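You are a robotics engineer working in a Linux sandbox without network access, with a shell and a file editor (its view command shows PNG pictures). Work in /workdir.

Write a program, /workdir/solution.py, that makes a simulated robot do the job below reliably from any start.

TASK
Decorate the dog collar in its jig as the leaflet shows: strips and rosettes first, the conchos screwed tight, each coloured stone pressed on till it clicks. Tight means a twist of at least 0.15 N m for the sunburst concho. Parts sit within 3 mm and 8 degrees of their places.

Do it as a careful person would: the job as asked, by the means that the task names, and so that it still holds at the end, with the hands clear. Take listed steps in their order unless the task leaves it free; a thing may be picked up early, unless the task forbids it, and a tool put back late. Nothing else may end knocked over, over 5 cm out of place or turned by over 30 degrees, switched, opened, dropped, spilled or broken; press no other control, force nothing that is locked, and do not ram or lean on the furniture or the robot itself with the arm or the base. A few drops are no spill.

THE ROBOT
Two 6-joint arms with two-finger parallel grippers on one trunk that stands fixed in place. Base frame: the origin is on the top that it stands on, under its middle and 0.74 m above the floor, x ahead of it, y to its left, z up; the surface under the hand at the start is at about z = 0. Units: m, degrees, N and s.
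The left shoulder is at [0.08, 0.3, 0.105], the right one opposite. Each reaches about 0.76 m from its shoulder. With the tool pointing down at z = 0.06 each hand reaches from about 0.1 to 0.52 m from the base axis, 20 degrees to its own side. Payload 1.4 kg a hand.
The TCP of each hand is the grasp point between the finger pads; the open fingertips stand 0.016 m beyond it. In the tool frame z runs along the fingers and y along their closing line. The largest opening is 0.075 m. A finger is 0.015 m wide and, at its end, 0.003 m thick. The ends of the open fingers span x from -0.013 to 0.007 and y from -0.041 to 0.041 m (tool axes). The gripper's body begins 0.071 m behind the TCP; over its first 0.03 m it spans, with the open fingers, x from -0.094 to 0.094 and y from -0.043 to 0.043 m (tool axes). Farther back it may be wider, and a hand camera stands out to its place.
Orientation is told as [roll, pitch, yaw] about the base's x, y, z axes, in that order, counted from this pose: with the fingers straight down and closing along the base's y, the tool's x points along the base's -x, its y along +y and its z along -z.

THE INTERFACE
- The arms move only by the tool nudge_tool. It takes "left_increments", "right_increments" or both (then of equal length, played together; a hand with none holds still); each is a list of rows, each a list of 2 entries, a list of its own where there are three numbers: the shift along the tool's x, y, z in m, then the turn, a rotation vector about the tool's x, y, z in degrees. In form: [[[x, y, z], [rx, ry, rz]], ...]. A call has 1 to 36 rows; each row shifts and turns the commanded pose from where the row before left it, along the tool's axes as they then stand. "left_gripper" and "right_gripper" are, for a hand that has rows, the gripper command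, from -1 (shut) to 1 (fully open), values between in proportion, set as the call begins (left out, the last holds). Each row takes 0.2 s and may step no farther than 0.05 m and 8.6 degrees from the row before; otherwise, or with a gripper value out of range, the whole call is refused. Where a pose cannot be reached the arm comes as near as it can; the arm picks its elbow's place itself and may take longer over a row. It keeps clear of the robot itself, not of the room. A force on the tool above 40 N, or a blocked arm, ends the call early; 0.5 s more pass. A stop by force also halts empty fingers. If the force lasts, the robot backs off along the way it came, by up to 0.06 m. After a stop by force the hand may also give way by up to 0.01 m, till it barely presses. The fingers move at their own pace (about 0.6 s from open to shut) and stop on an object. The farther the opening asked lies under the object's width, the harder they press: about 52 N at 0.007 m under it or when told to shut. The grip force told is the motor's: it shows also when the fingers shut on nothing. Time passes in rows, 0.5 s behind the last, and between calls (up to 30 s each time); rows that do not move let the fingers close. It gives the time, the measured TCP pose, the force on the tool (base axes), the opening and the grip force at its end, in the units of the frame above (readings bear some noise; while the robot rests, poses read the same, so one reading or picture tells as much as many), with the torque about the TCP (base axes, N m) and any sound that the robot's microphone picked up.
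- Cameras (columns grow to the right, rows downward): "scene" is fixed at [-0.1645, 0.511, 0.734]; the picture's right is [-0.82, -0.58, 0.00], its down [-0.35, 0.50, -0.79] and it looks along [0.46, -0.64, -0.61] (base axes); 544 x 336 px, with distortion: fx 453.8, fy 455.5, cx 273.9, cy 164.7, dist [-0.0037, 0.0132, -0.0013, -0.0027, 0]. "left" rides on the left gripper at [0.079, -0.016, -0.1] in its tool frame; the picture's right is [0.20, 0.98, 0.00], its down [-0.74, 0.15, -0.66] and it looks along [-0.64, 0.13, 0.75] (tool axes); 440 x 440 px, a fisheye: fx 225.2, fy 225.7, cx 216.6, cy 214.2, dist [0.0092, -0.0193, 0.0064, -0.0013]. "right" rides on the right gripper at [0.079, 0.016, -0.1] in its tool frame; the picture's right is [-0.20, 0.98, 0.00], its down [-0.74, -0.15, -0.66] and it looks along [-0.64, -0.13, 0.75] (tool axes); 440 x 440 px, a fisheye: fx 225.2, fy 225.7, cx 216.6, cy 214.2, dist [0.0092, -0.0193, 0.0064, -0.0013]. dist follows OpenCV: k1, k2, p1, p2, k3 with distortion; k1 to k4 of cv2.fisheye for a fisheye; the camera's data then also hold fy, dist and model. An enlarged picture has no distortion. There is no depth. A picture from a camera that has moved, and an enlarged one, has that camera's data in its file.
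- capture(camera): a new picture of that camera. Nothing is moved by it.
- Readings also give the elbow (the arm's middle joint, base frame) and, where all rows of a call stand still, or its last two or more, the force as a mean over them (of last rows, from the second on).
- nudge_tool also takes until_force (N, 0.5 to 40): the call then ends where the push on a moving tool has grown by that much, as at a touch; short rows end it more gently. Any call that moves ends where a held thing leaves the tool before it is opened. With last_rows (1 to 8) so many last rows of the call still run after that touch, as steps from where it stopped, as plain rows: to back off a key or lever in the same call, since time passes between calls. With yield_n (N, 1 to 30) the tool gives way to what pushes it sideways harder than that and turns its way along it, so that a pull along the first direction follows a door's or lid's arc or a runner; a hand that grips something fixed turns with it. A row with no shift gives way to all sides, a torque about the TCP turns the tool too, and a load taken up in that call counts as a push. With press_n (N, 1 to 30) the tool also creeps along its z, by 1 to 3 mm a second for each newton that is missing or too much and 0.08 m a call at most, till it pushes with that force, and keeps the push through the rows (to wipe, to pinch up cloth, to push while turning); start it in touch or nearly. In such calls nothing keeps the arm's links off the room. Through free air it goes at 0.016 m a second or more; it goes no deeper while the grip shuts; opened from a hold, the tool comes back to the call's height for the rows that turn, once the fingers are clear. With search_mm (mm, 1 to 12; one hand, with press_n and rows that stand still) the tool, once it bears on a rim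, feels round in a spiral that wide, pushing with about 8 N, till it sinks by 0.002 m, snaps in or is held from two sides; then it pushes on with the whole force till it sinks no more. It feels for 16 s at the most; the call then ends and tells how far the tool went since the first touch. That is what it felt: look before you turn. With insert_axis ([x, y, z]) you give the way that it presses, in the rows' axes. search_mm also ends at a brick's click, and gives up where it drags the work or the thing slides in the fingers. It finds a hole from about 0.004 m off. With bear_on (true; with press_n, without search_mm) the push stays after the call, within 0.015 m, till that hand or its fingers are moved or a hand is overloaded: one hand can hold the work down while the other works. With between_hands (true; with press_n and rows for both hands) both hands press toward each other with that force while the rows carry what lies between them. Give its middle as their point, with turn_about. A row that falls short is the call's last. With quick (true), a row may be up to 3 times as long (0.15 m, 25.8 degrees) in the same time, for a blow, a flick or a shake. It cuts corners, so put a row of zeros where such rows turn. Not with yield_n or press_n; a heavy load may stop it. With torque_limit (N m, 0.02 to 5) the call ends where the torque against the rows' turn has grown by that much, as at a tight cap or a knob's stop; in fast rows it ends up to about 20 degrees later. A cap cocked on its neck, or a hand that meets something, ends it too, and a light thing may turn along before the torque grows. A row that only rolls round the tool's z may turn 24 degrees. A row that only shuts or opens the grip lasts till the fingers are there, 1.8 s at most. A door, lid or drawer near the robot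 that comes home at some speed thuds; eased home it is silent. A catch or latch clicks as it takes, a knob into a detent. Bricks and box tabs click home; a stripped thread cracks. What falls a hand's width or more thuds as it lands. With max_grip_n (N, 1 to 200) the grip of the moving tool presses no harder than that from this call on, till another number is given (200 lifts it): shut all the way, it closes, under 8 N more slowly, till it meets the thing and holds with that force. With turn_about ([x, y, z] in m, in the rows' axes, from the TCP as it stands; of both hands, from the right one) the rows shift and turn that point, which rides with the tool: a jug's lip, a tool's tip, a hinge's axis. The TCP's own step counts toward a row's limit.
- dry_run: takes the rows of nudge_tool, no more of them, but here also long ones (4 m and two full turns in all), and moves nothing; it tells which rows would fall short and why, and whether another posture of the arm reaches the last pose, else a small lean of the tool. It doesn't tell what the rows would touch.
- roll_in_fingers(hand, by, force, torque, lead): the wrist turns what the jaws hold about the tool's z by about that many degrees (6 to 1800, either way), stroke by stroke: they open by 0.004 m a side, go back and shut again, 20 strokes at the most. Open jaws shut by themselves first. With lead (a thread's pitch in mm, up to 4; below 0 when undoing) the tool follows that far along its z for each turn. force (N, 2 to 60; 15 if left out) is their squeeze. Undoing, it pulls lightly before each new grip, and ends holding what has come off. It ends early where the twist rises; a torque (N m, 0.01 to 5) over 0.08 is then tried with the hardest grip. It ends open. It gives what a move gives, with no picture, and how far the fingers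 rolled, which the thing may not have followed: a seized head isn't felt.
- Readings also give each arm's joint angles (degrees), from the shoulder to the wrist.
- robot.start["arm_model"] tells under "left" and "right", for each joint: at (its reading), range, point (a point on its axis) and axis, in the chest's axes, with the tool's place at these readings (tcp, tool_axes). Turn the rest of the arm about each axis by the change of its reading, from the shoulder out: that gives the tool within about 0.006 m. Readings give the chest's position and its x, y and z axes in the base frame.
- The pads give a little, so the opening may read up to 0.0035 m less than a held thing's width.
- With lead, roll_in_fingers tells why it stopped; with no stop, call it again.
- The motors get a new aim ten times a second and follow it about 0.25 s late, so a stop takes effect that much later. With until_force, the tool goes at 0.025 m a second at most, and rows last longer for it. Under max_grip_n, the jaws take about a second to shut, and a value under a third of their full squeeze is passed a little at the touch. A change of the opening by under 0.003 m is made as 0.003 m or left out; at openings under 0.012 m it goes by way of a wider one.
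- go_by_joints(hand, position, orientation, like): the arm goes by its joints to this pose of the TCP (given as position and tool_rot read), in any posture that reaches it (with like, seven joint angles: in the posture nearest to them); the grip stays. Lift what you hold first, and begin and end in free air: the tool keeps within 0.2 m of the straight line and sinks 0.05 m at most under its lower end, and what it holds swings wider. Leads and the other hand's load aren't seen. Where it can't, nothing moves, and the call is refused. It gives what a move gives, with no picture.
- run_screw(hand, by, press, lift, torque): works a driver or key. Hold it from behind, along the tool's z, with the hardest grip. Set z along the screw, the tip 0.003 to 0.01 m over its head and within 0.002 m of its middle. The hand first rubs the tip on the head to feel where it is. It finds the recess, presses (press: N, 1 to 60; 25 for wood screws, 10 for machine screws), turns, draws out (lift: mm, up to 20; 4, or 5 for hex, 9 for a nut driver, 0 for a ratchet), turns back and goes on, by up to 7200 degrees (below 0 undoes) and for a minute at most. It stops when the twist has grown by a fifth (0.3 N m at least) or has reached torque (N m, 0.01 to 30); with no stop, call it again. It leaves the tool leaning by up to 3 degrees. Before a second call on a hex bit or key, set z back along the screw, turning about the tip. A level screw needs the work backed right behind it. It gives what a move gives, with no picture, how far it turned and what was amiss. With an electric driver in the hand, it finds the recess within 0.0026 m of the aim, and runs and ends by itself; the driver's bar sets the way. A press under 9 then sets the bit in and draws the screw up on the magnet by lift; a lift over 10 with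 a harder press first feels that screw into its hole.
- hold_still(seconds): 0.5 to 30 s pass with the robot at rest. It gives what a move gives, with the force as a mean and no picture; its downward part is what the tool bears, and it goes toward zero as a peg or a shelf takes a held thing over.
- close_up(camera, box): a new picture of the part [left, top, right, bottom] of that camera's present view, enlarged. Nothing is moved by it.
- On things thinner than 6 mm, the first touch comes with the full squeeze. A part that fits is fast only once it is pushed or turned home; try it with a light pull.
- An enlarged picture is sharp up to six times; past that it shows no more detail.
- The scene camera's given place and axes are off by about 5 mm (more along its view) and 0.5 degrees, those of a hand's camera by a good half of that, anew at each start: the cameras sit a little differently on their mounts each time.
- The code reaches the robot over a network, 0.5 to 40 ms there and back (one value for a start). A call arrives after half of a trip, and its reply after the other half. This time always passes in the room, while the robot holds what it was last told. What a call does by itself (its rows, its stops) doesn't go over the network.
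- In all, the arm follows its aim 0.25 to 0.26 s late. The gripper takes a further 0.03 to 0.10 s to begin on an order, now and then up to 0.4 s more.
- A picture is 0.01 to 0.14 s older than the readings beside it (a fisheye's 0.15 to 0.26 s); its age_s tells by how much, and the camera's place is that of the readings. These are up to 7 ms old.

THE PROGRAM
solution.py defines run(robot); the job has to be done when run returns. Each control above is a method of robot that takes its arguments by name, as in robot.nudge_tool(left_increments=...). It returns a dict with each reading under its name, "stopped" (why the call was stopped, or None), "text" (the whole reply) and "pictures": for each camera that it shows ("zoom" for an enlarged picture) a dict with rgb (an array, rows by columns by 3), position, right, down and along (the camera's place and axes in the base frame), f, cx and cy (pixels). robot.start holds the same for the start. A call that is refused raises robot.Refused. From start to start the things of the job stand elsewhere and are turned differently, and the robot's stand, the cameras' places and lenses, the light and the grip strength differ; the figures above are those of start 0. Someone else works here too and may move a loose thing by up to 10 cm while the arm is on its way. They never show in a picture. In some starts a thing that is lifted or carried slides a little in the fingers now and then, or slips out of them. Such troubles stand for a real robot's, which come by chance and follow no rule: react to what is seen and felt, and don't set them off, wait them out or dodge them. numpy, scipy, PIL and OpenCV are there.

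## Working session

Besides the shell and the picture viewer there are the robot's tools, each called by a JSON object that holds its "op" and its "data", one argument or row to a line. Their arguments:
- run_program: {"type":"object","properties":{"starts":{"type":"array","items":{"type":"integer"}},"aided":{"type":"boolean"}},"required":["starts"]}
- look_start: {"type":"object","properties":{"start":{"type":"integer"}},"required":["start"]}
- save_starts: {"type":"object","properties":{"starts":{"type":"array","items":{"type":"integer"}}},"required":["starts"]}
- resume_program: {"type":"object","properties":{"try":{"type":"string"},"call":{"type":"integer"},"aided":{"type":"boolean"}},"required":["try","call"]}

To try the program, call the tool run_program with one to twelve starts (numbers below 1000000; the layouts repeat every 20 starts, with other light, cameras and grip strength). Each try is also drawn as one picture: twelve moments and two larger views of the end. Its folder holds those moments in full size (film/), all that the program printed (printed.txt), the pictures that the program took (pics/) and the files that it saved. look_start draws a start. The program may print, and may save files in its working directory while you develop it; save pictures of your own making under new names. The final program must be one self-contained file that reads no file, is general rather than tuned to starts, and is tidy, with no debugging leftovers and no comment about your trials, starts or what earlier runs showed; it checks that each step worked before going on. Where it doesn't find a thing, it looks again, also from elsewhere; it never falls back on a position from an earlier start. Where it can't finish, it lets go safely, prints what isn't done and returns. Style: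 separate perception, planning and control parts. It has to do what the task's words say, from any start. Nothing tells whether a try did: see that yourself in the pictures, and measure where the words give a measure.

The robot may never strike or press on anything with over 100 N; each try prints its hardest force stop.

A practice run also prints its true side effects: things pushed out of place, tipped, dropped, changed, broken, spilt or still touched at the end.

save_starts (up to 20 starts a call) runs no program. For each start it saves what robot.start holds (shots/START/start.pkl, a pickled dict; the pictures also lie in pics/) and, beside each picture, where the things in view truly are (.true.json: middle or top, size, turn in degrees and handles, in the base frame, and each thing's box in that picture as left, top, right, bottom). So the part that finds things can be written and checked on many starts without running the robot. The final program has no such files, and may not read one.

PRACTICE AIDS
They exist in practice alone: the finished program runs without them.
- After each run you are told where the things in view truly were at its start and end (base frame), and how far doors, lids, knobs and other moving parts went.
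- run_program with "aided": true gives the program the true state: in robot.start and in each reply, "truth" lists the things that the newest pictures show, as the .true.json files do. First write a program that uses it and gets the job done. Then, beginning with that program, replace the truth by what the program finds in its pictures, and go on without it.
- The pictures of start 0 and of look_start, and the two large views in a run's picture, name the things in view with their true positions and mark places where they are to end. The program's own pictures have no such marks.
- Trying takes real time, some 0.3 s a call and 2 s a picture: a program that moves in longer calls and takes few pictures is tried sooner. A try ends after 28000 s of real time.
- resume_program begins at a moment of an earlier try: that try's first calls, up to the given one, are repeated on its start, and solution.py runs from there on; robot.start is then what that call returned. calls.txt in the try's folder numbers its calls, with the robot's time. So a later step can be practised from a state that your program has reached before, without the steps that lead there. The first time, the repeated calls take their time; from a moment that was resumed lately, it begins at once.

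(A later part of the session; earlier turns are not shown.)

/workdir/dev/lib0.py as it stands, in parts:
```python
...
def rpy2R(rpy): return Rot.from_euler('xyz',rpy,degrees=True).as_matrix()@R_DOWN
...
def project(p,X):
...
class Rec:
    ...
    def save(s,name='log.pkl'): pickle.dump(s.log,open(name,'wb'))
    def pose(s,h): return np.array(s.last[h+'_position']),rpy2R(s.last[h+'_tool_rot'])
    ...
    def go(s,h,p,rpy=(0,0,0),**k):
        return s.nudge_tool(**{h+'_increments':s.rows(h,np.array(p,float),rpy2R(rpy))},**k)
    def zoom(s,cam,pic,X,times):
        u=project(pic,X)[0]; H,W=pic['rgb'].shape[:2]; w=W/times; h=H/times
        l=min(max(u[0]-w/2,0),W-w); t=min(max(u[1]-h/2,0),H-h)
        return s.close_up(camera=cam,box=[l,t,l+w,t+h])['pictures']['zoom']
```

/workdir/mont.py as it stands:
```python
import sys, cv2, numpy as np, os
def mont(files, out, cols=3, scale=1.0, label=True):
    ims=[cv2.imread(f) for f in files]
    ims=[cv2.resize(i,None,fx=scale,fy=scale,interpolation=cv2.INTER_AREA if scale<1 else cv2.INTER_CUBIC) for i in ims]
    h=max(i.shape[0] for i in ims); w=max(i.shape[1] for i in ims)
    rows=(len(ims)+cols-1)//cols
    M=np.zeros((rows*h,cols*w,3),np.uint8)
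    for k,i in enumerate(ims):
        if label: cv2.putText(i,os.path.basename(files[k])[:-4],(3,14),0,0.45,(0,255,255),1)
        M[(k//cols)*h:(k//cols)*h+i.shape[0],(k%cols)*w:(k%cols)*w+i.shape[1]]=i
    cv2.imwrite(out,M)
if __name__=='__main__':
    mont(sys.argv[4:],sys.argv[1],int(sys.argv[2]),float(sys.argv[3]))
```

{"op": "run_program", "data": {
  "starts": [22,24,26,37,31,35,33,28],
  "aided": true
}}

```text
start 22: the program ran to its end; ended at 5 s after 11 calls; force stops 0; side effects: none; picture: runs/005_start22/film.png
truly, at the start (base frame, m): leather overlay strip middle [0.383, 0.051, 0.014], turned -82.0 degrees; leather overlay strip middle [0.379, -0.234, 0.018], turned -83.0 degrees; leather rosette middle [0.325, 0.025, 0.018], turned -90.0 degrees; leather rosette middle [0.325, -0.265, 0.018], turned -90.0 degrees; leather rosette middle [0.325, 0.145, 0.018], turned -90.0 degrees; sunburst concho middle [0.333, 0.258, 0.005], turned -148.0 degrees; sunburst concho middle [0.341, -0.075, 0.013], turned -30.0 degrees; sunburst concho middle [0.336, -0.14, 0.013], turned -87.0 degrees; stone stud middle [0.289, -0.219, 0.006], turned 2.0 degrees; stone stud middle [0.36, -0.031, 0.014], turned -167.0 degrees; stone stud middle [0.453, 0.016, 0.006], turned -134.0 degrees; stone stud middle [0.46, 0.156, 0.006], turned 47.0 degrees; stone stud middle [0.445, -0.225, 0.006], turned -60.0 degrees; stone stud middle [0.344, -0.339, 0.006], turned 151.0 degrees; knurled pommel nut middle [0.365, 0.355, 0.011], turned 90.0 degrees; leather handle ring middle [0.29, 0.375, 0.007], turned -90.0 degrees
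truly, at the end (base frame, m): leather overlay strip middle [0.383, 0.051, 0.014], turned -82.0 degrees; leather overlay strip middle [0.379, -0.234, 0.018], turned -83.0 degrees; leather rosette middle [0.325, 0.025, 0.018], turned -90.0 degrees; leather rosette middle [0.325, -0.265, 0.018], turned -90.0 degrees; leather rosette middle [0.325, 0.145, 0.018], turned -90.0 degrees; sunburst concho middle [0.333, 0.258, 0.005], turned -148.0 degrees; sunburst concho middle [0.341, -0.075, 0.013], turned -30.0 degrees; sunburst concho middle [0.336, -0.14, 0.013], turned -87.0 degrees; stone stud middle [0.289, -0.219, 0.006], turned 2.0 degrees; stone stud middle [0.36, -0.031, 0.014], turned -167.0 degrees; stone stud middle [0.453, 0.016, 0.006], turned -134.0 degrees; stone stud middle [0.46, 0.156, 0.006], turned 47.0 degrees; stone stud middle [0.445, -0.225, 0.006], turned -60.0 degrees; stone stud middle [0.344, -0.339, 0.006], turned 151.0 degrees; knurled pommel nut middle [0.365, 0.355, 0.011], turned 90.0 degrees; leather handle ring middle [0.29, 0.375, 0.007], turned -90.0 degrees

start 24: the program ran to its end; ended at 5 s after 11 calls; force stops 0; side effects: none; picture: runs/005_start24/film.png
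truly, at the start (base frame, m): leather overlay strip middle [0.397, 0.115, 0.018], turned -90.0 degrees; leather overlay strip middle [0.354, -0.151, 0.01], turned -97.0 degrees; leather rosette middle [0.325, 0.025, 0.018], turned -90.0 degrees; leather rosette middle [0.325, -0.265, 0.018], turned -90.0 degrees; leather rosette middle [0.325, 0.145, 0.018], turned -90.0 degrees; sunburst concho middle [0.275, 0.232, 0.005], turned 3.0 degrees; sunburst concho middle [0.455, -0.256, 0.005], turned -155.0 degrees; sunburst concho middle [0.451, -0.32, 0.005], turned -149.0 degrees; stone stud middle [0.36, -0.055, 0.014], turned 130.0 degrees; stone stud middle [0.444, 0.07, 0.006], turned 74.0 degrees; stone stud middle [0.451, 0.032, 0.006], turned -84.0 degrees; stone stud middle [0.434, -0.136, 0.006], turned -174.0 degrees; stone stud middle [0.343, 0.239, 0.006], turned -106.0 degrees; stone stud middle [0.152, -0.105, 0.006], turned -76.0 degrees; knurled pommel nut middle [0.365, 0.355, 0.011], turned 90.0 degrees; leather handle ring middle [0.29, 0.375, 0.007], turned -90.0 degrees
truly, at the end (base frame, m): leather overlay strip middle [0.397, 0.115, 0.018], turned -90.0 degrees; leather overlay strip middle [0.354, -0.151, 0.01], turned -97.0 degrees; leather rosette middle [0.325, 0.025, 0.018], turned -90.0 degrees; leather rosette middle [0.325, -0.265, 0.018], turned -90.0 degrees; leather rosette middle [0.325, 0.145, 0.018], turned -90.0 degrees; sunburst concho middle [0.275, 0.232, 0.005], turned 3.0 degrees; sunburst concho middle [0.455, -0.256, 0.005], turned -155.0 degrees; sunburst concho middle [0.451, -0.32, 0.005], turned -149.0 degrees; stone stud middle [0.36, -0.055, 0.014], turned 130.0 degrees; stone stud middle [0.444, 0.07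, 0.006], turned 74.0 degrees; stone stud middle [0.451, 0.032, 0.006], turned -84.0 degrees; stone stud middle [0.434, -0.136, 0.006], turned -174.0 degrees; stone stud middle [0.343, 0.239, 0.006], turned -106.0 degrees; stone stud middle [0.152, -0.105, 0.006], turned -76.0 degrees; knurled pommel nut middle [0.365, 0.355, 0.011], turned 90.0 degrees; leather handle ring middle [0.29, 0.375, 0.007], turned -90.0 degrees

start 26: the program ran to its end; ended at 5 s after 11 calls; force stops 0; side effects: none; picture: runs/005_start26/film.png
truly, at the start (base frame, m): leather overlay strip middle [0.375, 0.209, 0.018], turned -86.0 degrees; leather overlay strip middle [0.357, -0.07, 0.01], turned -99.0 degrees; leather rosette middle [0.325, 0.125, 0.018], turned -90.0 degrees; leather rosette middle [0.325, -0.165, 0.018], turned -90.0 degrees; leather rosette middle [0.325, 0.245, 0.018], turned -90.0 degrees; sunburst concho middle [0.431, 0.223, 0.005], turned -69.0 degrees; sunburst concho middle [0.292, -0.091, 0.01], turned 27.0 degrees; sunburst concho middle [0.359, -0.235, 0.005], turned -131.0 degrees; stone stud middle [0.433, -0.09, 0.006], turned 35.0 degrees; stone stud middle [0.395, 0.038, 0.014], turned -136.0 degrees; stone stud middle [0.284, 0.079, 0.006], turned -84.0 degrees; stone stud middle [0.408, -0.281, 0.006], turned -11.0 degrees; stone stud middle [0.376, 0.096, 0.014], turned -102.0 degrees; stone stud middle [0.452, -0.026, 0.006], turned 7.0 degrees; knurled pommel nut middle [0.365, 0.455, 0.011], turned 90.0 degrees; leather handle ring middle [0.29, 0.475, 0.007], turned -90.0 degrees
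truly, at the end (base frame, m): leather overlay strip middle [0.375, 0.209, 0.018], turned -86.0 degrees; leather overlay strip middle [0.357, -0.07, 0.01], turned -99.0 degrees; leather rosette middle [0.325, 0.125, 0.018], turned -90.0 degrees; leather rosette middle [0.325, -0.165, 0.018], turned -90.0 degrees; leather rosette middle [0.325, 0.245, 0.018], turned -90.0 degrees; sunburst concho middle [0.431, 0.223, 0.005], turned -69.0 degrees; sunburst concho middle [0.292, -0.091, 0.01], turned 27.0 degrees; sunburst concho middle [0.359, -0.235, 0.005], turned -131.0 degrees; stone stud middle [0.433, -0.09, 0.006], turned 35.0 degrees; stone stud middle [0.395, 0.038, 0.014], turned -136.0 degrees; stone stud middle [0.284, 0.079, 0.006], turned -84.0 degrees; stone stud middle [0.408, -0.281, 0.006], turned -11.0 degrees; stone stud middle [0.376, 0.096, 0.014], turned -102.0 degrees; stone stud middle [0.452, -0.026, 0.006], turned 7.0 degrees; knurled pommel nut middle [0.365, 0.455, 0.011], turned 90.0 degrees; leather handle ring middle [0.29, 0.475, 0.007], turned -90.0 degrees

start 37: the program ran to its end; ended at 5 s after 11 calls; force stops 0; side effects: none; picture: runs/005_start37/film.png
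truly, at the start (base frame, m): leather overlay strip middle [0.382, 0.213, 0.018], turned -95.0 degrees; leather overlay strip middle [0.339, -0.082, 0.01], turned -86.0 degrees; leather rosette middle [0.325, 0.125, 0.018], turned -90.0 degrees; leather rosette middle [0.325, -0.165, 0.018], turned -90.0 degrees; leather rosette middle [0.325, 0.245, 0.018], turned -90.0 degrees; sunburst concho middle [0.316, 0.354, 0.005], turned -163.0 degrees; sunburst concho middle [0.45, -0.063, 0.005], turned -178.0 degrees; sunburst concho middle [0.447, -0.155, 0.005], turned 65.0 degrees; stone stud middle [0.364, -0.232, 0.006], turned 67.0 degrees; stone stud middle [0.456, 0.077, 0.006], turned 140.0 degrees; stone stud middle [0.181, -0.104, 0.006], turned 125.0 degrees; stone stud middle [0.339, 0.304, 0.006], turned -174.0 degrees; stone stud middle [0.376, 0.099, 0.014], turned 2.0 degrees; stone stud middle [0.451, 0.018, 0.006], turned -89.0 degrees; knurled pommel nut middle [0.365, 0.455, 0.011], turned 90.0 degrees; leather handle ring middle [0.29, 0.475, 0.007], turned -90.0 degrees
truly, at the end (base frame, m): leather overlay strip middle [0.382, 0.213, 0.018], turned -95.0 degrees; leather overlay strip middle [0.339, -0.082, 0.01], turned -86.0 degrees; leather rosette middle [0.325, 0.125, 0.018], turned -90.0 degrees; leather rosette middle [0.325, -0.165, 0.018], turned -90.0 degrees; leather rosette middle [0.325, 0.245, 0.018], turned -90.0 degrees; sunburst concho middle [0.316, 0.354, 0.005], turned -163.0 degrees; sunburst concho middle [0.45, -0.063, 0.005], turned -178.0 degrees; sunburst concho middle [0.447, -0.155, 0.005], turned 65.0 degrees; stone stud middle [0.364, -0.232, 0.006], turned 67.0 degrees; stone stud middle [0.456, 0.077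, 0.006], turned 140.0 degrees; stone stud middle [0.181, -0.104, 0.006], turned 125.0 degrees; stone stud middle [0.339, 0.304, 0.006], turned -174.0 degrees; stone stud middle [0.376, 0.099, 0.014], turned 2.0 degrees; stone stud middle [0.451, 0.018, 0.006], turned -89.0 degrees; knurled pommel nut middle [0.365, 0.455, 0.011], turned 90.0 degrees; leather handle ring middle [0.29, 0.475, 0.007], turned -90.0 degrees

start 31: the program ran to its end; ended at 5 s after 11 calls; force stops 0; side effects: none; picture: runs/005_start31/film.png
truly, at the start (base frame, m): leather overlay strip middle [0.335, 0.165, 0.018], turned -90.0 degrees; leather overlay strip middle [0.335, -0.185, 0.018], turned -90.0 degrees; leather rosette middle [0.275, 0.075, 0.018], turned -90.0 degrees; leather rosette middle [0.275, -0.215, 0.018], turned -90.0 degrees; leather rosette middle [0.275, 0.195, 0.018], turned -90.0 degrees; sunburst concho middle [0.329, 0.057, 0.013], turned -19.0 degrees; sunburst concho middle [0.257, -0.349, 0.005], turned 88.0 degrees; sunburst concho middle [0.323, -0.044, 0.013], turned -93.0 degrees; stone stud middle [0.309, -0.324, 0.006], turned -66.0 degrees; stone stud middle [0.401, -0.196, 0.006], turned -164.0 degrees; stone stud middle [0.395, -0.002, 0.006], turned -179.0 degrees; stone stud middle [0.307, -0.109, 0.014], turned 4.0 degrees; stone stud middle [0.33, -0.283, 0.006], turned 6.0 degrees; stone stud middle [0.247, 0.242, 0.006], turned -12.0 degrees; knurled pommel nut middle [0.315, 0.405, 0.011], turned 90.0 degrees; steel butt ring middle [0.32, 0.48, 0.005], turned -90.0 degrees
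truly, at the end (base frame, m): leather overlay strip middle [0.335, 0.165, 0.018], turned -90.0 degrees; leather overlay strip middle [0.335, -0.185, 0.018], turned -90.0 degrees; leather rosette middle [0.275, 0.075, 0.018], turned -90.0 degrees; leather rosette middle [0.275, -0.215, 0.018], turned -90.0 degrees; leather rosette middle [0.275, 0.195, 0.018], turned -90.0 degrees; sunburst concho middle [0.329, 0.057, 0.013], turned -19.0 degrees; sunburst concho middle [0.257, -0.349, 0.005], turned 88.0 degrees; sunburst concho middle [0.323, -0.044, 0.013], turned -93.0 degrees; stone stud middle [0.309, -0.324, 0.006], turned -66.0 degrees; stone stud middle [0.401, -0.196, 0.006], turned -164.0 degrees; stone stud middle [0.395, -0.002, 0.006], turned -179.0 degrees; stone stud middle [0.307, -0.109, 0.014], turned 4.0 degrees; stone stud middle [0.33, -0.283, 0.006], turned 6.0 degrees; stone stud middle [0.247, 0.242, 0.006], turned -12.0 degrees; knurled pommel nut middle [0.315, 0.405, 0.011], turned 90.0 degrees; leather handle ring middle [0.24, 0.425, 0.007], turned -90.0 degrees

start 35: the program ran to its end; ended at 5 s after 11 calls; force stops 0; side effects: none; picture: runs/005_start35/film.png
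truly, at the start (base frame, m): leather overlay strip middle [0.375, 0.214, 0.018], turned -91.0 degrees; leather overlay strip middle [0.381, -0.129, 0.018], turned -90.0 degrees; leather rosette middle [0.325, 0.125, 0.018], turned -90.0 degrees; leather rosette middle [0.325, -0.165, 0.018], turned -90.0 degrees; leather rosette middle [0.325, 0.245, 0.018], turned -90.0 degrees; sunburst concho middle [0.28, 0.351, 0.005], turned 31.0 degrees; sunburst concho middle [0.314, -0.058, 0.013], turned -127.0 degrees; sunburst concho middle [0.163, -0.213, 0.005], turned 45.0 degrees; stone stud middle [0.404, -0.026, 0.014], turned -50.0 degrees; stone stud middle [0.461, -0.094, 0.006], turned 18.0 degrees; stone stud middle [0.369, -0.213, 0.01], turned -149.0 degrees; stone stud middle [0.459, -0.026, 0.006], turned -59.0 degrees; stone stud middle [0.465, 0.075, 0.006], turned 99.0 degrees; stone stud middle [0.458, -0.188, 0.006], turned 5.0 degrees; knurled pommel nut middle [0.365, 0.455, 0.011], turned 90.0 degrees; leather handle ring middle [0.29, 0.475, 0.007], turned -90.0 degrees
truly, at the end (base frame, m): leather overlay strip middle [0.375, 0.214, 0.018], turned -91.0 degrees; leather overlay strip middle [0.381, -0.129, 0.018], turned -90.0 degrees; leather rosette middle [0.325, 0.125, 0.018], turned -90.0 degrees; leather rosette middle [0.325, -0.165, 0.018], turned -90.0 degrees; leather rosette middle [0.325, 0.245, 0.018], turned -90.0 degrees; sunburst concho middle [0.28, 0.351, 0.005], turned 31.0 degrees; sunburst concho middle [0.314, -0.058, 0.013], turned -127.0 degrees; sunburst concho middle [0.163, -0.213, 0.005], turned 45.0 degrees; stone stud middle [0.404, -0.026, 0.014], turned -50.0 degrees; stone stud middle [0.461, -0.094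, 0.006], turned 18.0 degrees; stone stud middle [0.369, -0.213, 0.01], turned -149.0 degrees; stone stud middle [0.459, -0.026, 0.006], turned -59.0 degrees; stone stud middle [0.465, 0.075, 0.006], turned 99.0 degrees; stone stud middle [0.458, -0.188, 0.006], turned 5.0 degrees; knurled pommel nut middle [0.365, 0.455, 0.011], turned 90.0 degrees; leather handle ring middle [0.29, 0.475, 0.007], turned -90.0 degrees

start 33: the program ran to its end; ended at 5 s after 11 calls; force stops 0; side effects: none; picture: runs/005_start33/film.png
truly, at the start (base frame, m): leather overlay strip middle [0.339, 0.157, 0.018], turned -93.0 degrees; leather overlay strip middle [0.339, -0.187, 0.018], turned -84.0 degrees; leather rosette middle [0.275, 0.075, 0.018], turned -90.0 degrees; leather rosette middle [0.275, -0.215, 0.018], turned -90.0 degrees; leather rosette middle [0.275, 0.195, 0.018], turned -90.0 degrees; sunburst concho middle [0.326, 0.304, 0.005], turned -75.0 degrees; sunburst concho middle [0.398, -0.156, 0.005], turned -14.0 degrees; sunburst concho middle [0.247, -0.044, 0.012], turned -47.0 degrees; stone stud middle [0.391, 0.166, 0.006], turned 57.0 degrees; stone stud middle [0.268, 0.289, 0.006], turned 144.0 degrees; stone stud middle [0.409, 0.042, 0.006], turned -10.0 degrees; stone stud middle [0.238, 0.143, 0.006], turned 21.0 degrees; stone stud middle [0.4, -0.27, 0.006], turned 126.0 degrees; stone stud middle [0.303, -0.092, 0.014], turned -70.0 degrees; knurled pommel nut middle [0.315, 0.405, 0.011], turned 90.0 degrees; steel butt ring middle [0.32, 0.48, 0.005], turned -90.0 degrees
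truly, at the end (base frame, m): leather overlay strip middle [0.339, 0.157, 0.018], turned -93.0 degrees; leather overlay strip middle [0.339, -0.187, 0.018], turned -84.0 degrees; leather rosette middle [0.275, 0.075, 0.018], turned -90.0 degrees; leather rosette middle [0.275, -0.215, 0.018], turned -90.0 degrees; leather rosette middle [0.275, 0.195, 0.018], turned -90.0 degrees; sunburst concho middle [0.326, 0.304, 0.005], turned -75.0 degrees; sunburst concho middle [0.398, -0.156, 0.005], turned -14.0 degrees; sunburst concho middle [0.247, -0.044, 0.012], turned -47.0 degrees; stone stud middle [0.391, 0.166, 0.006], turned 57.0 degrees; stone stud middle [0.268, 0.289, 0.006], turned 144.0 degrees; stone stud middle [0.409, 0.042, 0.006], turned -10.0 degrees; stone stud middle [0.238, 0.143, 0.006], turned 21.0 degrees; stone stud middle [0.4, -0.27, 0.006], turned 126.0 degrees; stone stud middle [0.303, -0.092, 0.014], turned -70.0 degrees; knurled pommel nut middle [0.315, 0.405, 0.011], turned 90.0 degrees; leather handle ring middle [0.24, 0.425, 0.007], turned -90.0 degrees

start 28: the program ran to its end; ended at 5 s after 11 calls; force stops 0; side effects: none; picture: runs/005_start28/film.png
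truly, at the start (base frame, m): leather overlay strip middle [0.337, 0.062, 0.018], turned -86.0 degrees; leather overlay strip middle [0.337, -0.283, 0.018], turned -87.0 degrees; leather rosette middle [0.275, -0.025, 0.018], turned -90.0 degrees; leather rosette middle [0.275, -0.315, 0.018], turned -90.0 degrees; leather rosette middle [0.275, 0.095, 0.018], turned -90.0 degrees; sunburst concho middle [0.137, 0.187, 0.005], turned -102.0 degrees; sunburst concho middle [0.398, -0.281, 0.005], turned 53.0 degrees; sunburst concho middle [0.295, -0.43, 0.005], turned -9.0 degrees; stone stud middle [0.407, -0.067, 0.006], turned 59.0 degrees; stone stud middle [0.392, -0.126, 0.006], turned -86.0 degrees; stone stud middle [0.296, -0.188, 0.014], turned 171.0 degrees; stone stud middle [0.315, -0.11, 0.014], turned -177.0 degrees; stone stud middle [0.404, 0.016, 0.006], turned -138.0 degrees; stone stud middle [0.236, -0.118, 0.006], turned 113.0 degrees; knurled pommel nut middle [0.315, 0.305, 0.011], turned 90.0 degrees; steel butt ring middle [0.32, 0.38, 0.005], turned -90.0 degrees
truly, at the end (base frame, m): leather overlay strip middle [0.337, 0.062, 0.018], turned -86.0 degrees; leather overlay strip middle [0.337, -0.283, 0.018], turned -87.0 degrees; leather rosette middle [0.275, -0.025, 0.018], turned -90.0 degrees; leather rosette middle [0.275, -0.315, 0.018], turned -90.0 degrees; leather rosette middle [0.275, 0.095, 0.018], turned -90.0 degrees; sunburst concho middle [0.137, 0.187, 0.005], turned -102.0 degrees; sunburst concho middle [0.398, -0.281, 0.005], turned 53.0 degrees; sunburst concho middle [0.295, -0.43, 0.005], turned -9.0 degrees; stone stud middle [0.407, -0.067, 0.006], turned 59.0 degrees; stone stud middle [0.392, -0.126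, 0.006], turned -86.0 degrees; stone stud middle [0.296, -0.188, 0.014], turned 171.0 degrees; stone stud middle [0.315, -0.11, 0.014], turned -177.0 degrees; stone stud middle [0.404, 0.016, 0.006], turned -138.0 degrees; stone stud middle [0.236, -0.118, 0.006], turned 113.0 degrees; knurled pommel nut middle [0.315, 0.305, 0.011], turned 90.0 degrees; steel butt ring middle [0.32, 0.38, 0.005], turned -90.0 degrees
```

```bash
cd /workdir; python3 mont.py pics/a.png 3 1 $(for s in 22 24 26 37 31 35 33 28; do ls runs/005_start$s/pics/*zoom.png | head -1; done); python3 mont.py pics/b.png 3 1 $(for s in 24 26; do ls runs/005_start$s/pics/*zoom.png | tail -5; done)
```

```text
(no output)
```

View /workdir/pics/a.png

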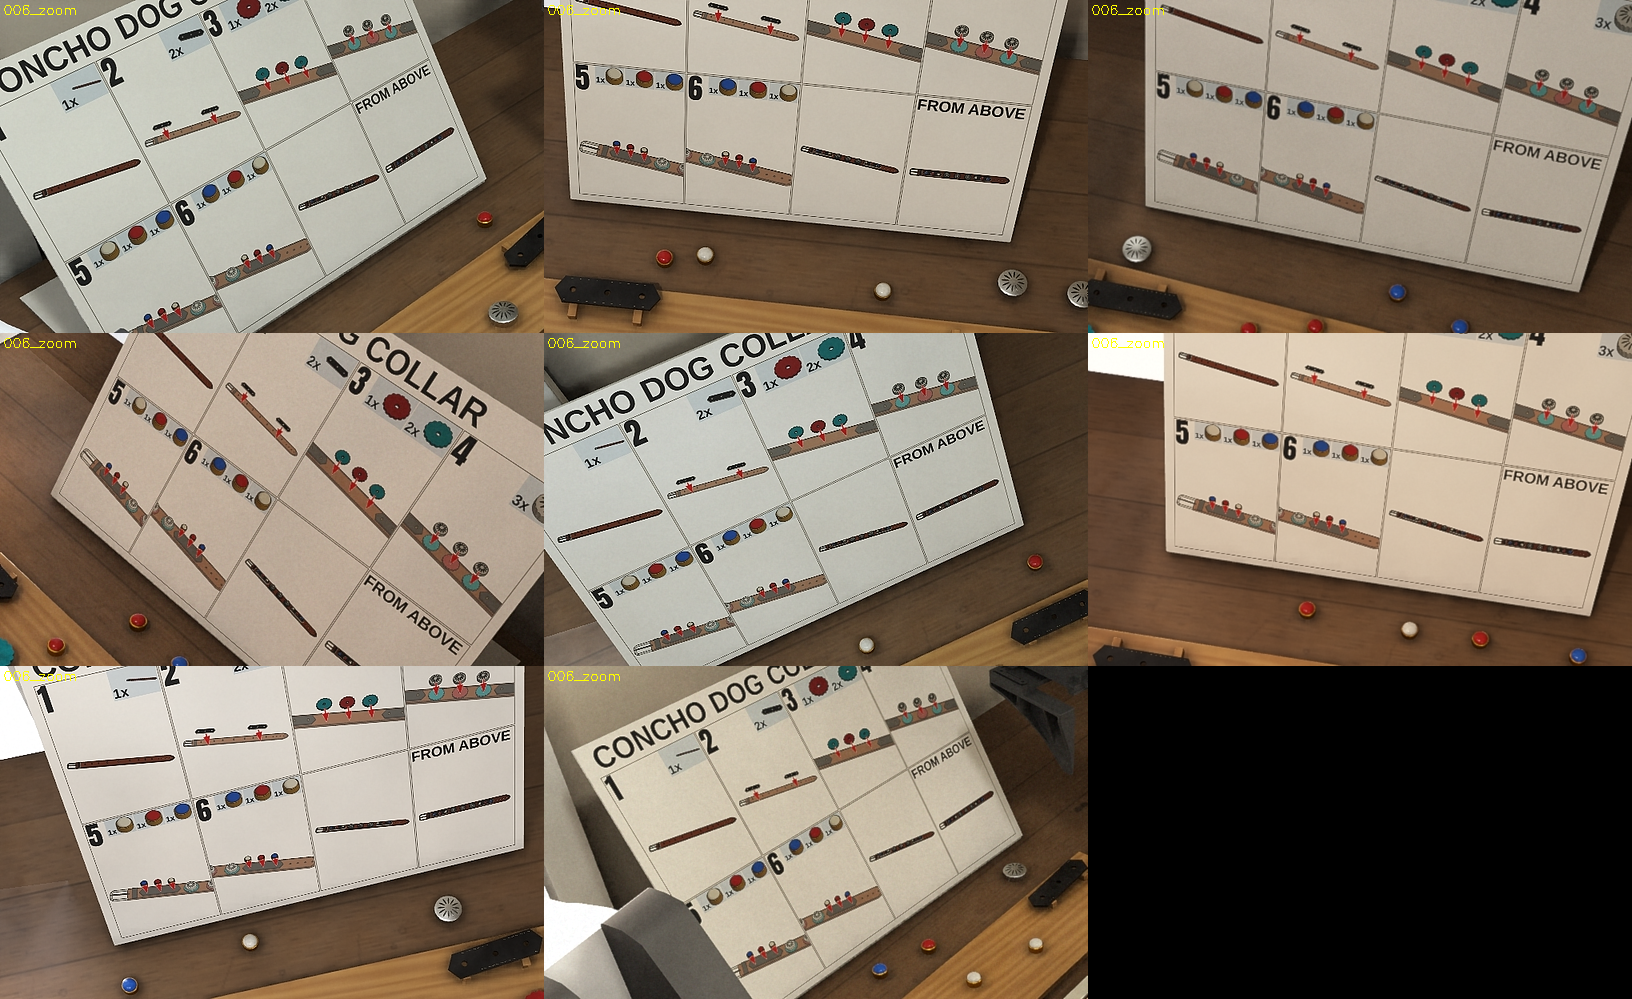

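View /workdir/pics/b.png

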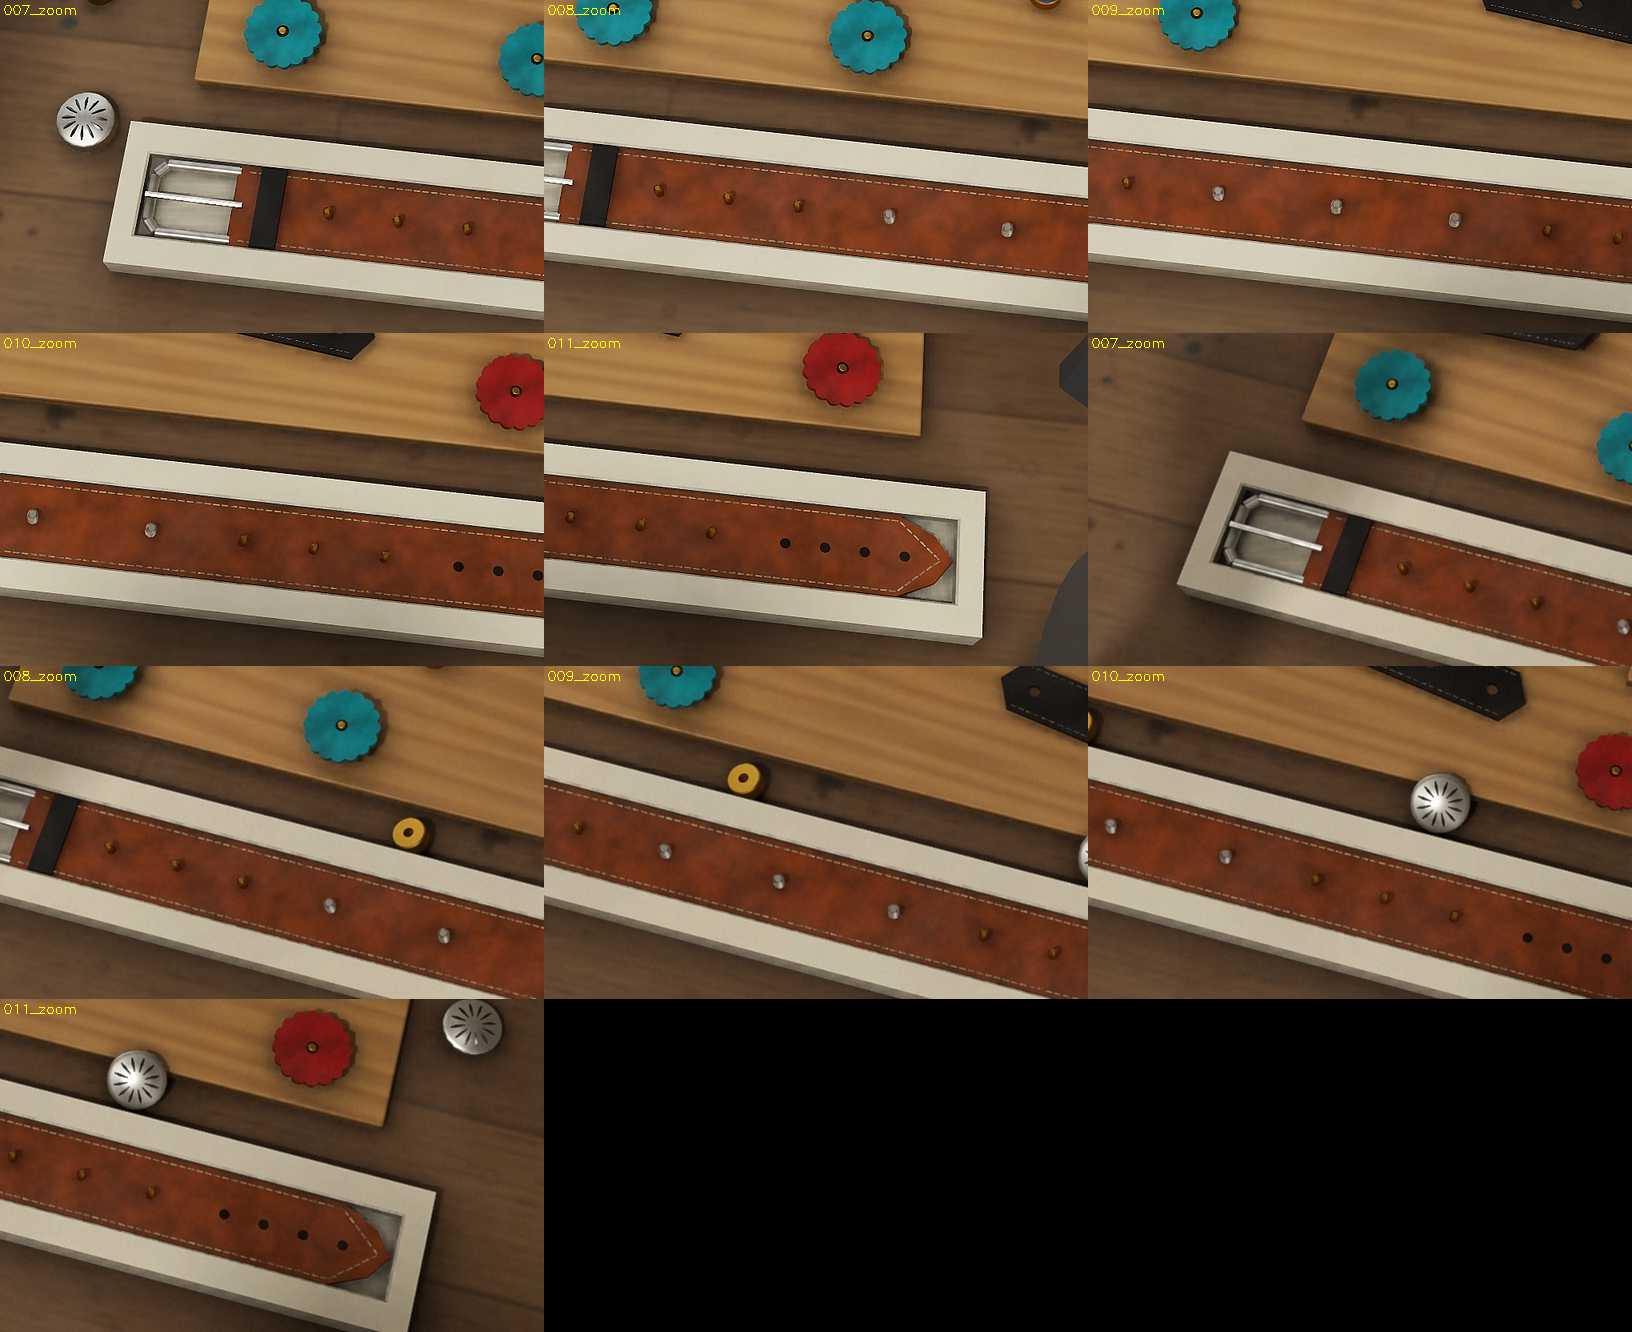

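```bash
cd /workdir; cat > dev/ortho0.py <<'EOF'
import sys; sys.path.insert(0,'dev')
from lib0 import *
import glob
def ortho(p,x0,x1,y0,y1,z,res):
    # image: columns = -y, rows = -x
    ys=np.arange(y1,y0,-res); xs=np.arange(x1,x0,-res)
    Y,X=np.meshgrid(ys,xs); u=project(p,np.c_[X.ravel(),Y.ravel(),np.full(X.size,z)]).astype(np.float32)
    return cv2.remap(p['rgb'],u[:,0].reshape(X.shape),u[:,1].reshape(X.shape),cv2.INTER_CUBIC)
if __name__=='__main__':
    for d in sorted(glob.glob('runs/005_*')):
        log=pickle.load(open(d+'/log.pkl','rb'))
        for n,k,r in log:
            for t in r.get('truth',[]):
                if 'collar' in t['name'] or 'jig' in t['name']: print(d,n,t); break
        print(d, log[0][2]['pictures']['scene']['position'])
EOF
python3 dev/ortho0.py | cut -c1-330 | head -30
```

```text
runs/005_start22 [-0.1703  0.3782  0.7814]
runs/005_start24 [-0.0419 -0.0688  1.0073]
runs/005_start26 [-0.0068 -0.0908  0.9673]
runs/005_start28 [-0.2091  0.4503  0.7539]
runs/005_start31 [0.0465 0.0125 1.0102]
runs/005_start33 [0.0158 0.0457 1.0176]
runs/005_start35 [-0.0456 -0.0433  0.9363]
runs/005_start37 [-0.0496 -0.3433  0.8543]
```

```bash
cd /workdir; cat > dev/o1.py <<'EOF'
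import sys; sys.path.insert(0,'dev')
from ortho0 import *
d=sys.argv[1]; z=float(sys.argv[2])
log=pickle.load(open(d+'/log.pkl','rb'))
ros=sorted([t['centre'] for t in log[0][2]['truth'] if 'rosette' in t['name']],key=lambda c:c[1])
x0=ros[0][0]-0.085; y0=ros[0][1]+0.205
zs=[r['pictures']['zoom'] for n,k,r in log if n=='close_up'][1:]
res=0.0003
acc=None
for p in zs:
    o=ortho(p,x0-0.045,x0+0.11,y0-0.28,y0+0.28,z,res).astype(float)
    q=dict(p); q['rgb']=np.full(p['rgb'].shape,255,np.uint8); m=(ortho(q,x0-0.045,x0+0.11,y0-0.28,y0+0.28,z,res)==255).astype(float)
    acc=o*m if acc is None else acc+o*m; w=m if p is zs[0] else w+m
o=(acc/np.maximum(w,1)).astype(np.uint8)[:,:,::-1].copy()
for y in np.arange(-0.28,0.281,0.01):
    c=int(round((0.28-y)/res)); cv2.line(o,(c,o.shape[0]-8),(c,o.shape[0]),(0,255,255),1)
    if round(y*100)%5==0: cv2.putText(o,'%d'%round(y*1000),(c-12,o.shape[0]-12),0,0.4,(0,255,255),1)
for x in np.arange(-0.04,0.11,0.01):
    c=int(round((0.11-x)/res)); cv2.line(o,(0,c),(8,c),(0,255,255),1); cv2.putText(o,'%d'%round(x*1000),(10,c+4),0,0.4,(0,255,255),1)
cv2.imwrite(sys.argv[3],o)
EOF
python3 dev/o1.py runs/005_start31 0.016 pics/o1.png;python3 dev/o1.py runs/005_start22 0.016 pics/o2.png; python3 mont.py pics/a.png 1 1 pics/o1.png pics/o2.png
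```

```text
(no output)
```

View /workdir/pics/a.png

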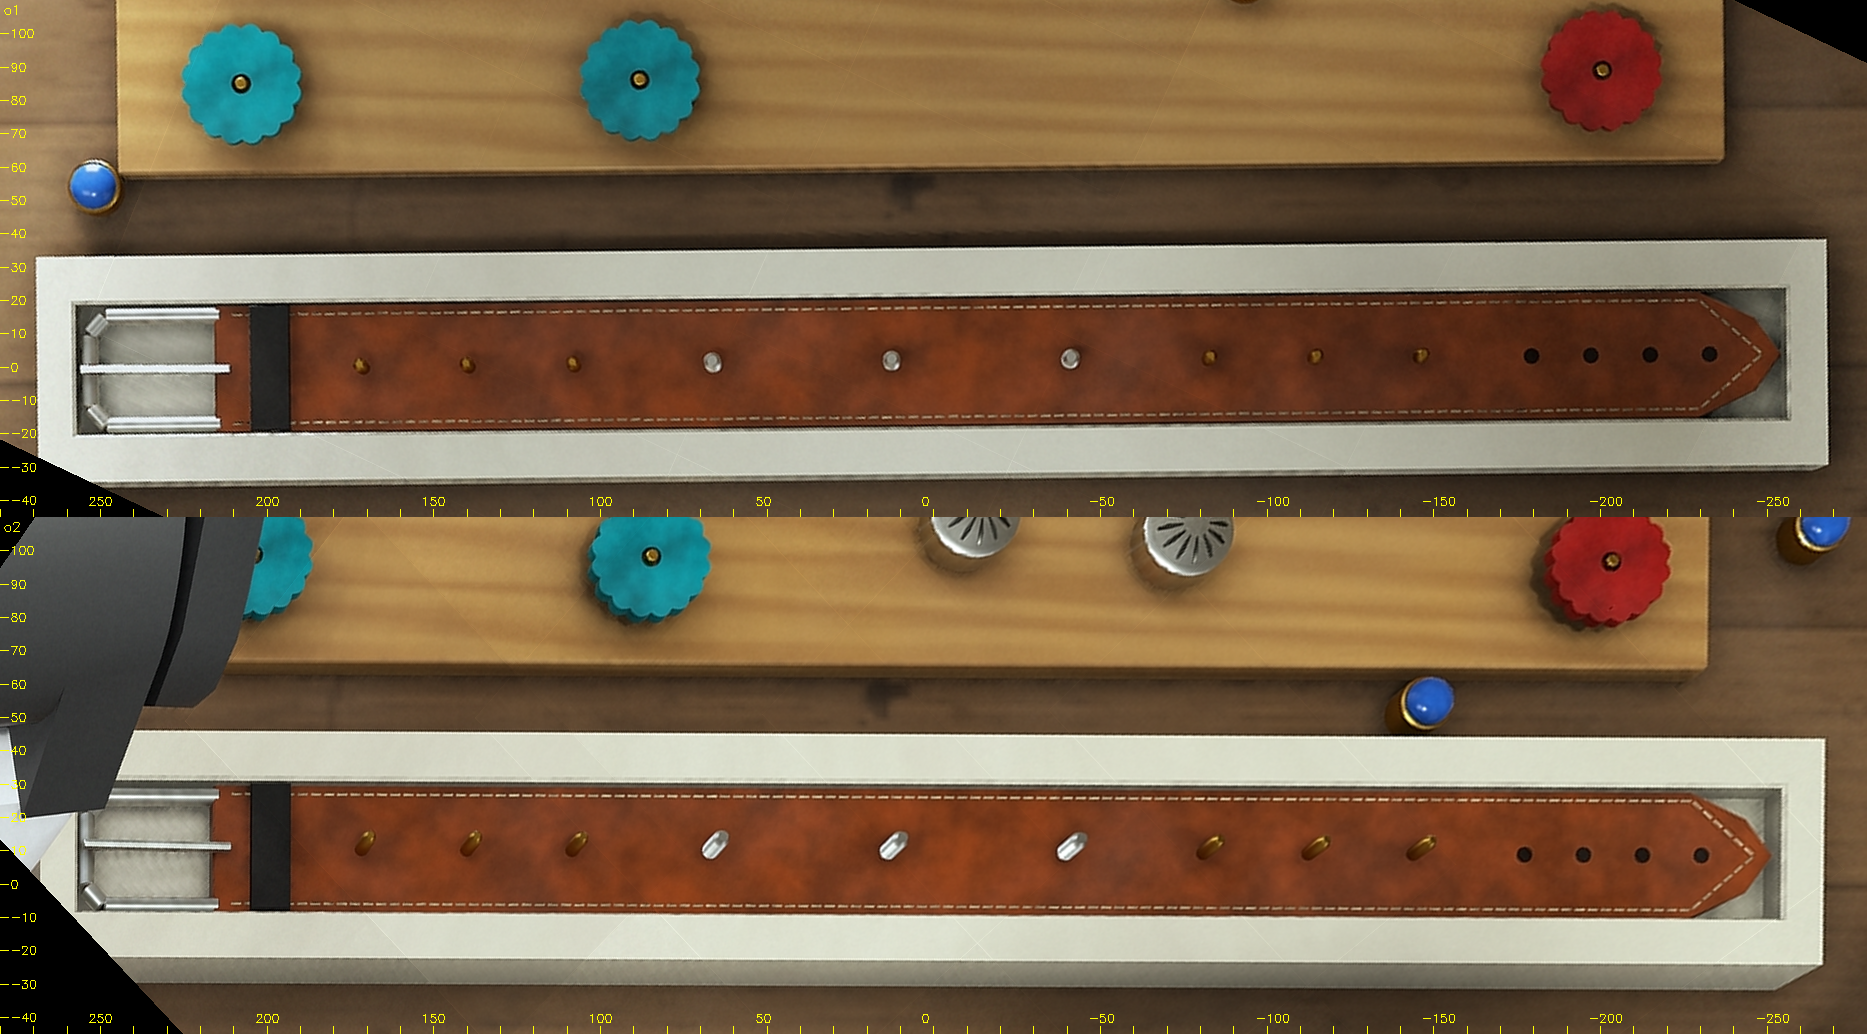

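```bash
cd /workdir; cat dev/lib0.py > solution.py; cat >> solution.py <<'EOF'
def run(robot):
    r=Rec(robot)
    ros=sorted([t['centre'] for t in robot.start['truth'] if 'rosette' in t['name']],key=lambda c:c[1])
    x0=ros[0][0]-0.085; y0=ros[0][1]+0.205
    rng=np.random.default_rng(0)
    Z=[[0,0,0],[0,0,0]]
    for h,sg in (('right',-1),('left',1)):
        o='left' if h=='right' else 'right'
        r.go(o,[0.3,-sg*0.42,0.16])
        n=0
        while n<26:
            p=np.array([x0+rng.uniform(-0.02,0.15),y0+rng.uniform(-0.24,0.24),rng.uniform(0.065,0.14)])
            d=p[:2]-[0.06,sg*0.3]
            if not 0.17<np.linalg.norm(d)<0.42: continue
            az=np.degrees(np.arctan2(d[1],d[0]))
            rpy=[rng.uniform(-4,4),rng.uniform(-4,4),az+rng.uniform(-90,90)]
            rows=r.rows(h,p,rpy2R(rpy))
            if len(rows)>34: continue
            t=r.dry_run(**{h+'_increments':rows})['text']
            if 'every row' not in t: print(p,rpy,t); continue
            r.nudge_tool(**{h+'_increments':rows+[Z]})
            r.capture(camera=h); n+=1
        r.go(h,[x0+0.09,sg*0.08+y0,0.08],(0,0,0))
        for g in (1,0.3,-0.04,-0.31,-0.57,-1):
            r.nudge_tool(**{h+'_increments':[Z]*3,h+'_gripper':g})
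            print(g,r.last[h+'_opening'])
            r.close_up(camera=h,box=[127,125,307,305])
        r.close_up(camera=h,box=[180,150,254,224])
        pic=r.capture(camera='scene')['pictures']['scene']
        r.zoom('scene',pic,r.pose(h)[0]+[0,0,0.04],4)
        r.nudge_tool(**{h+'_increments':[Z]*3,h+'_gripper':1})
        r.go(h,[0.3,sg*0.3,0.16])
    r.save()
EOF
```

```text
(no output)
```

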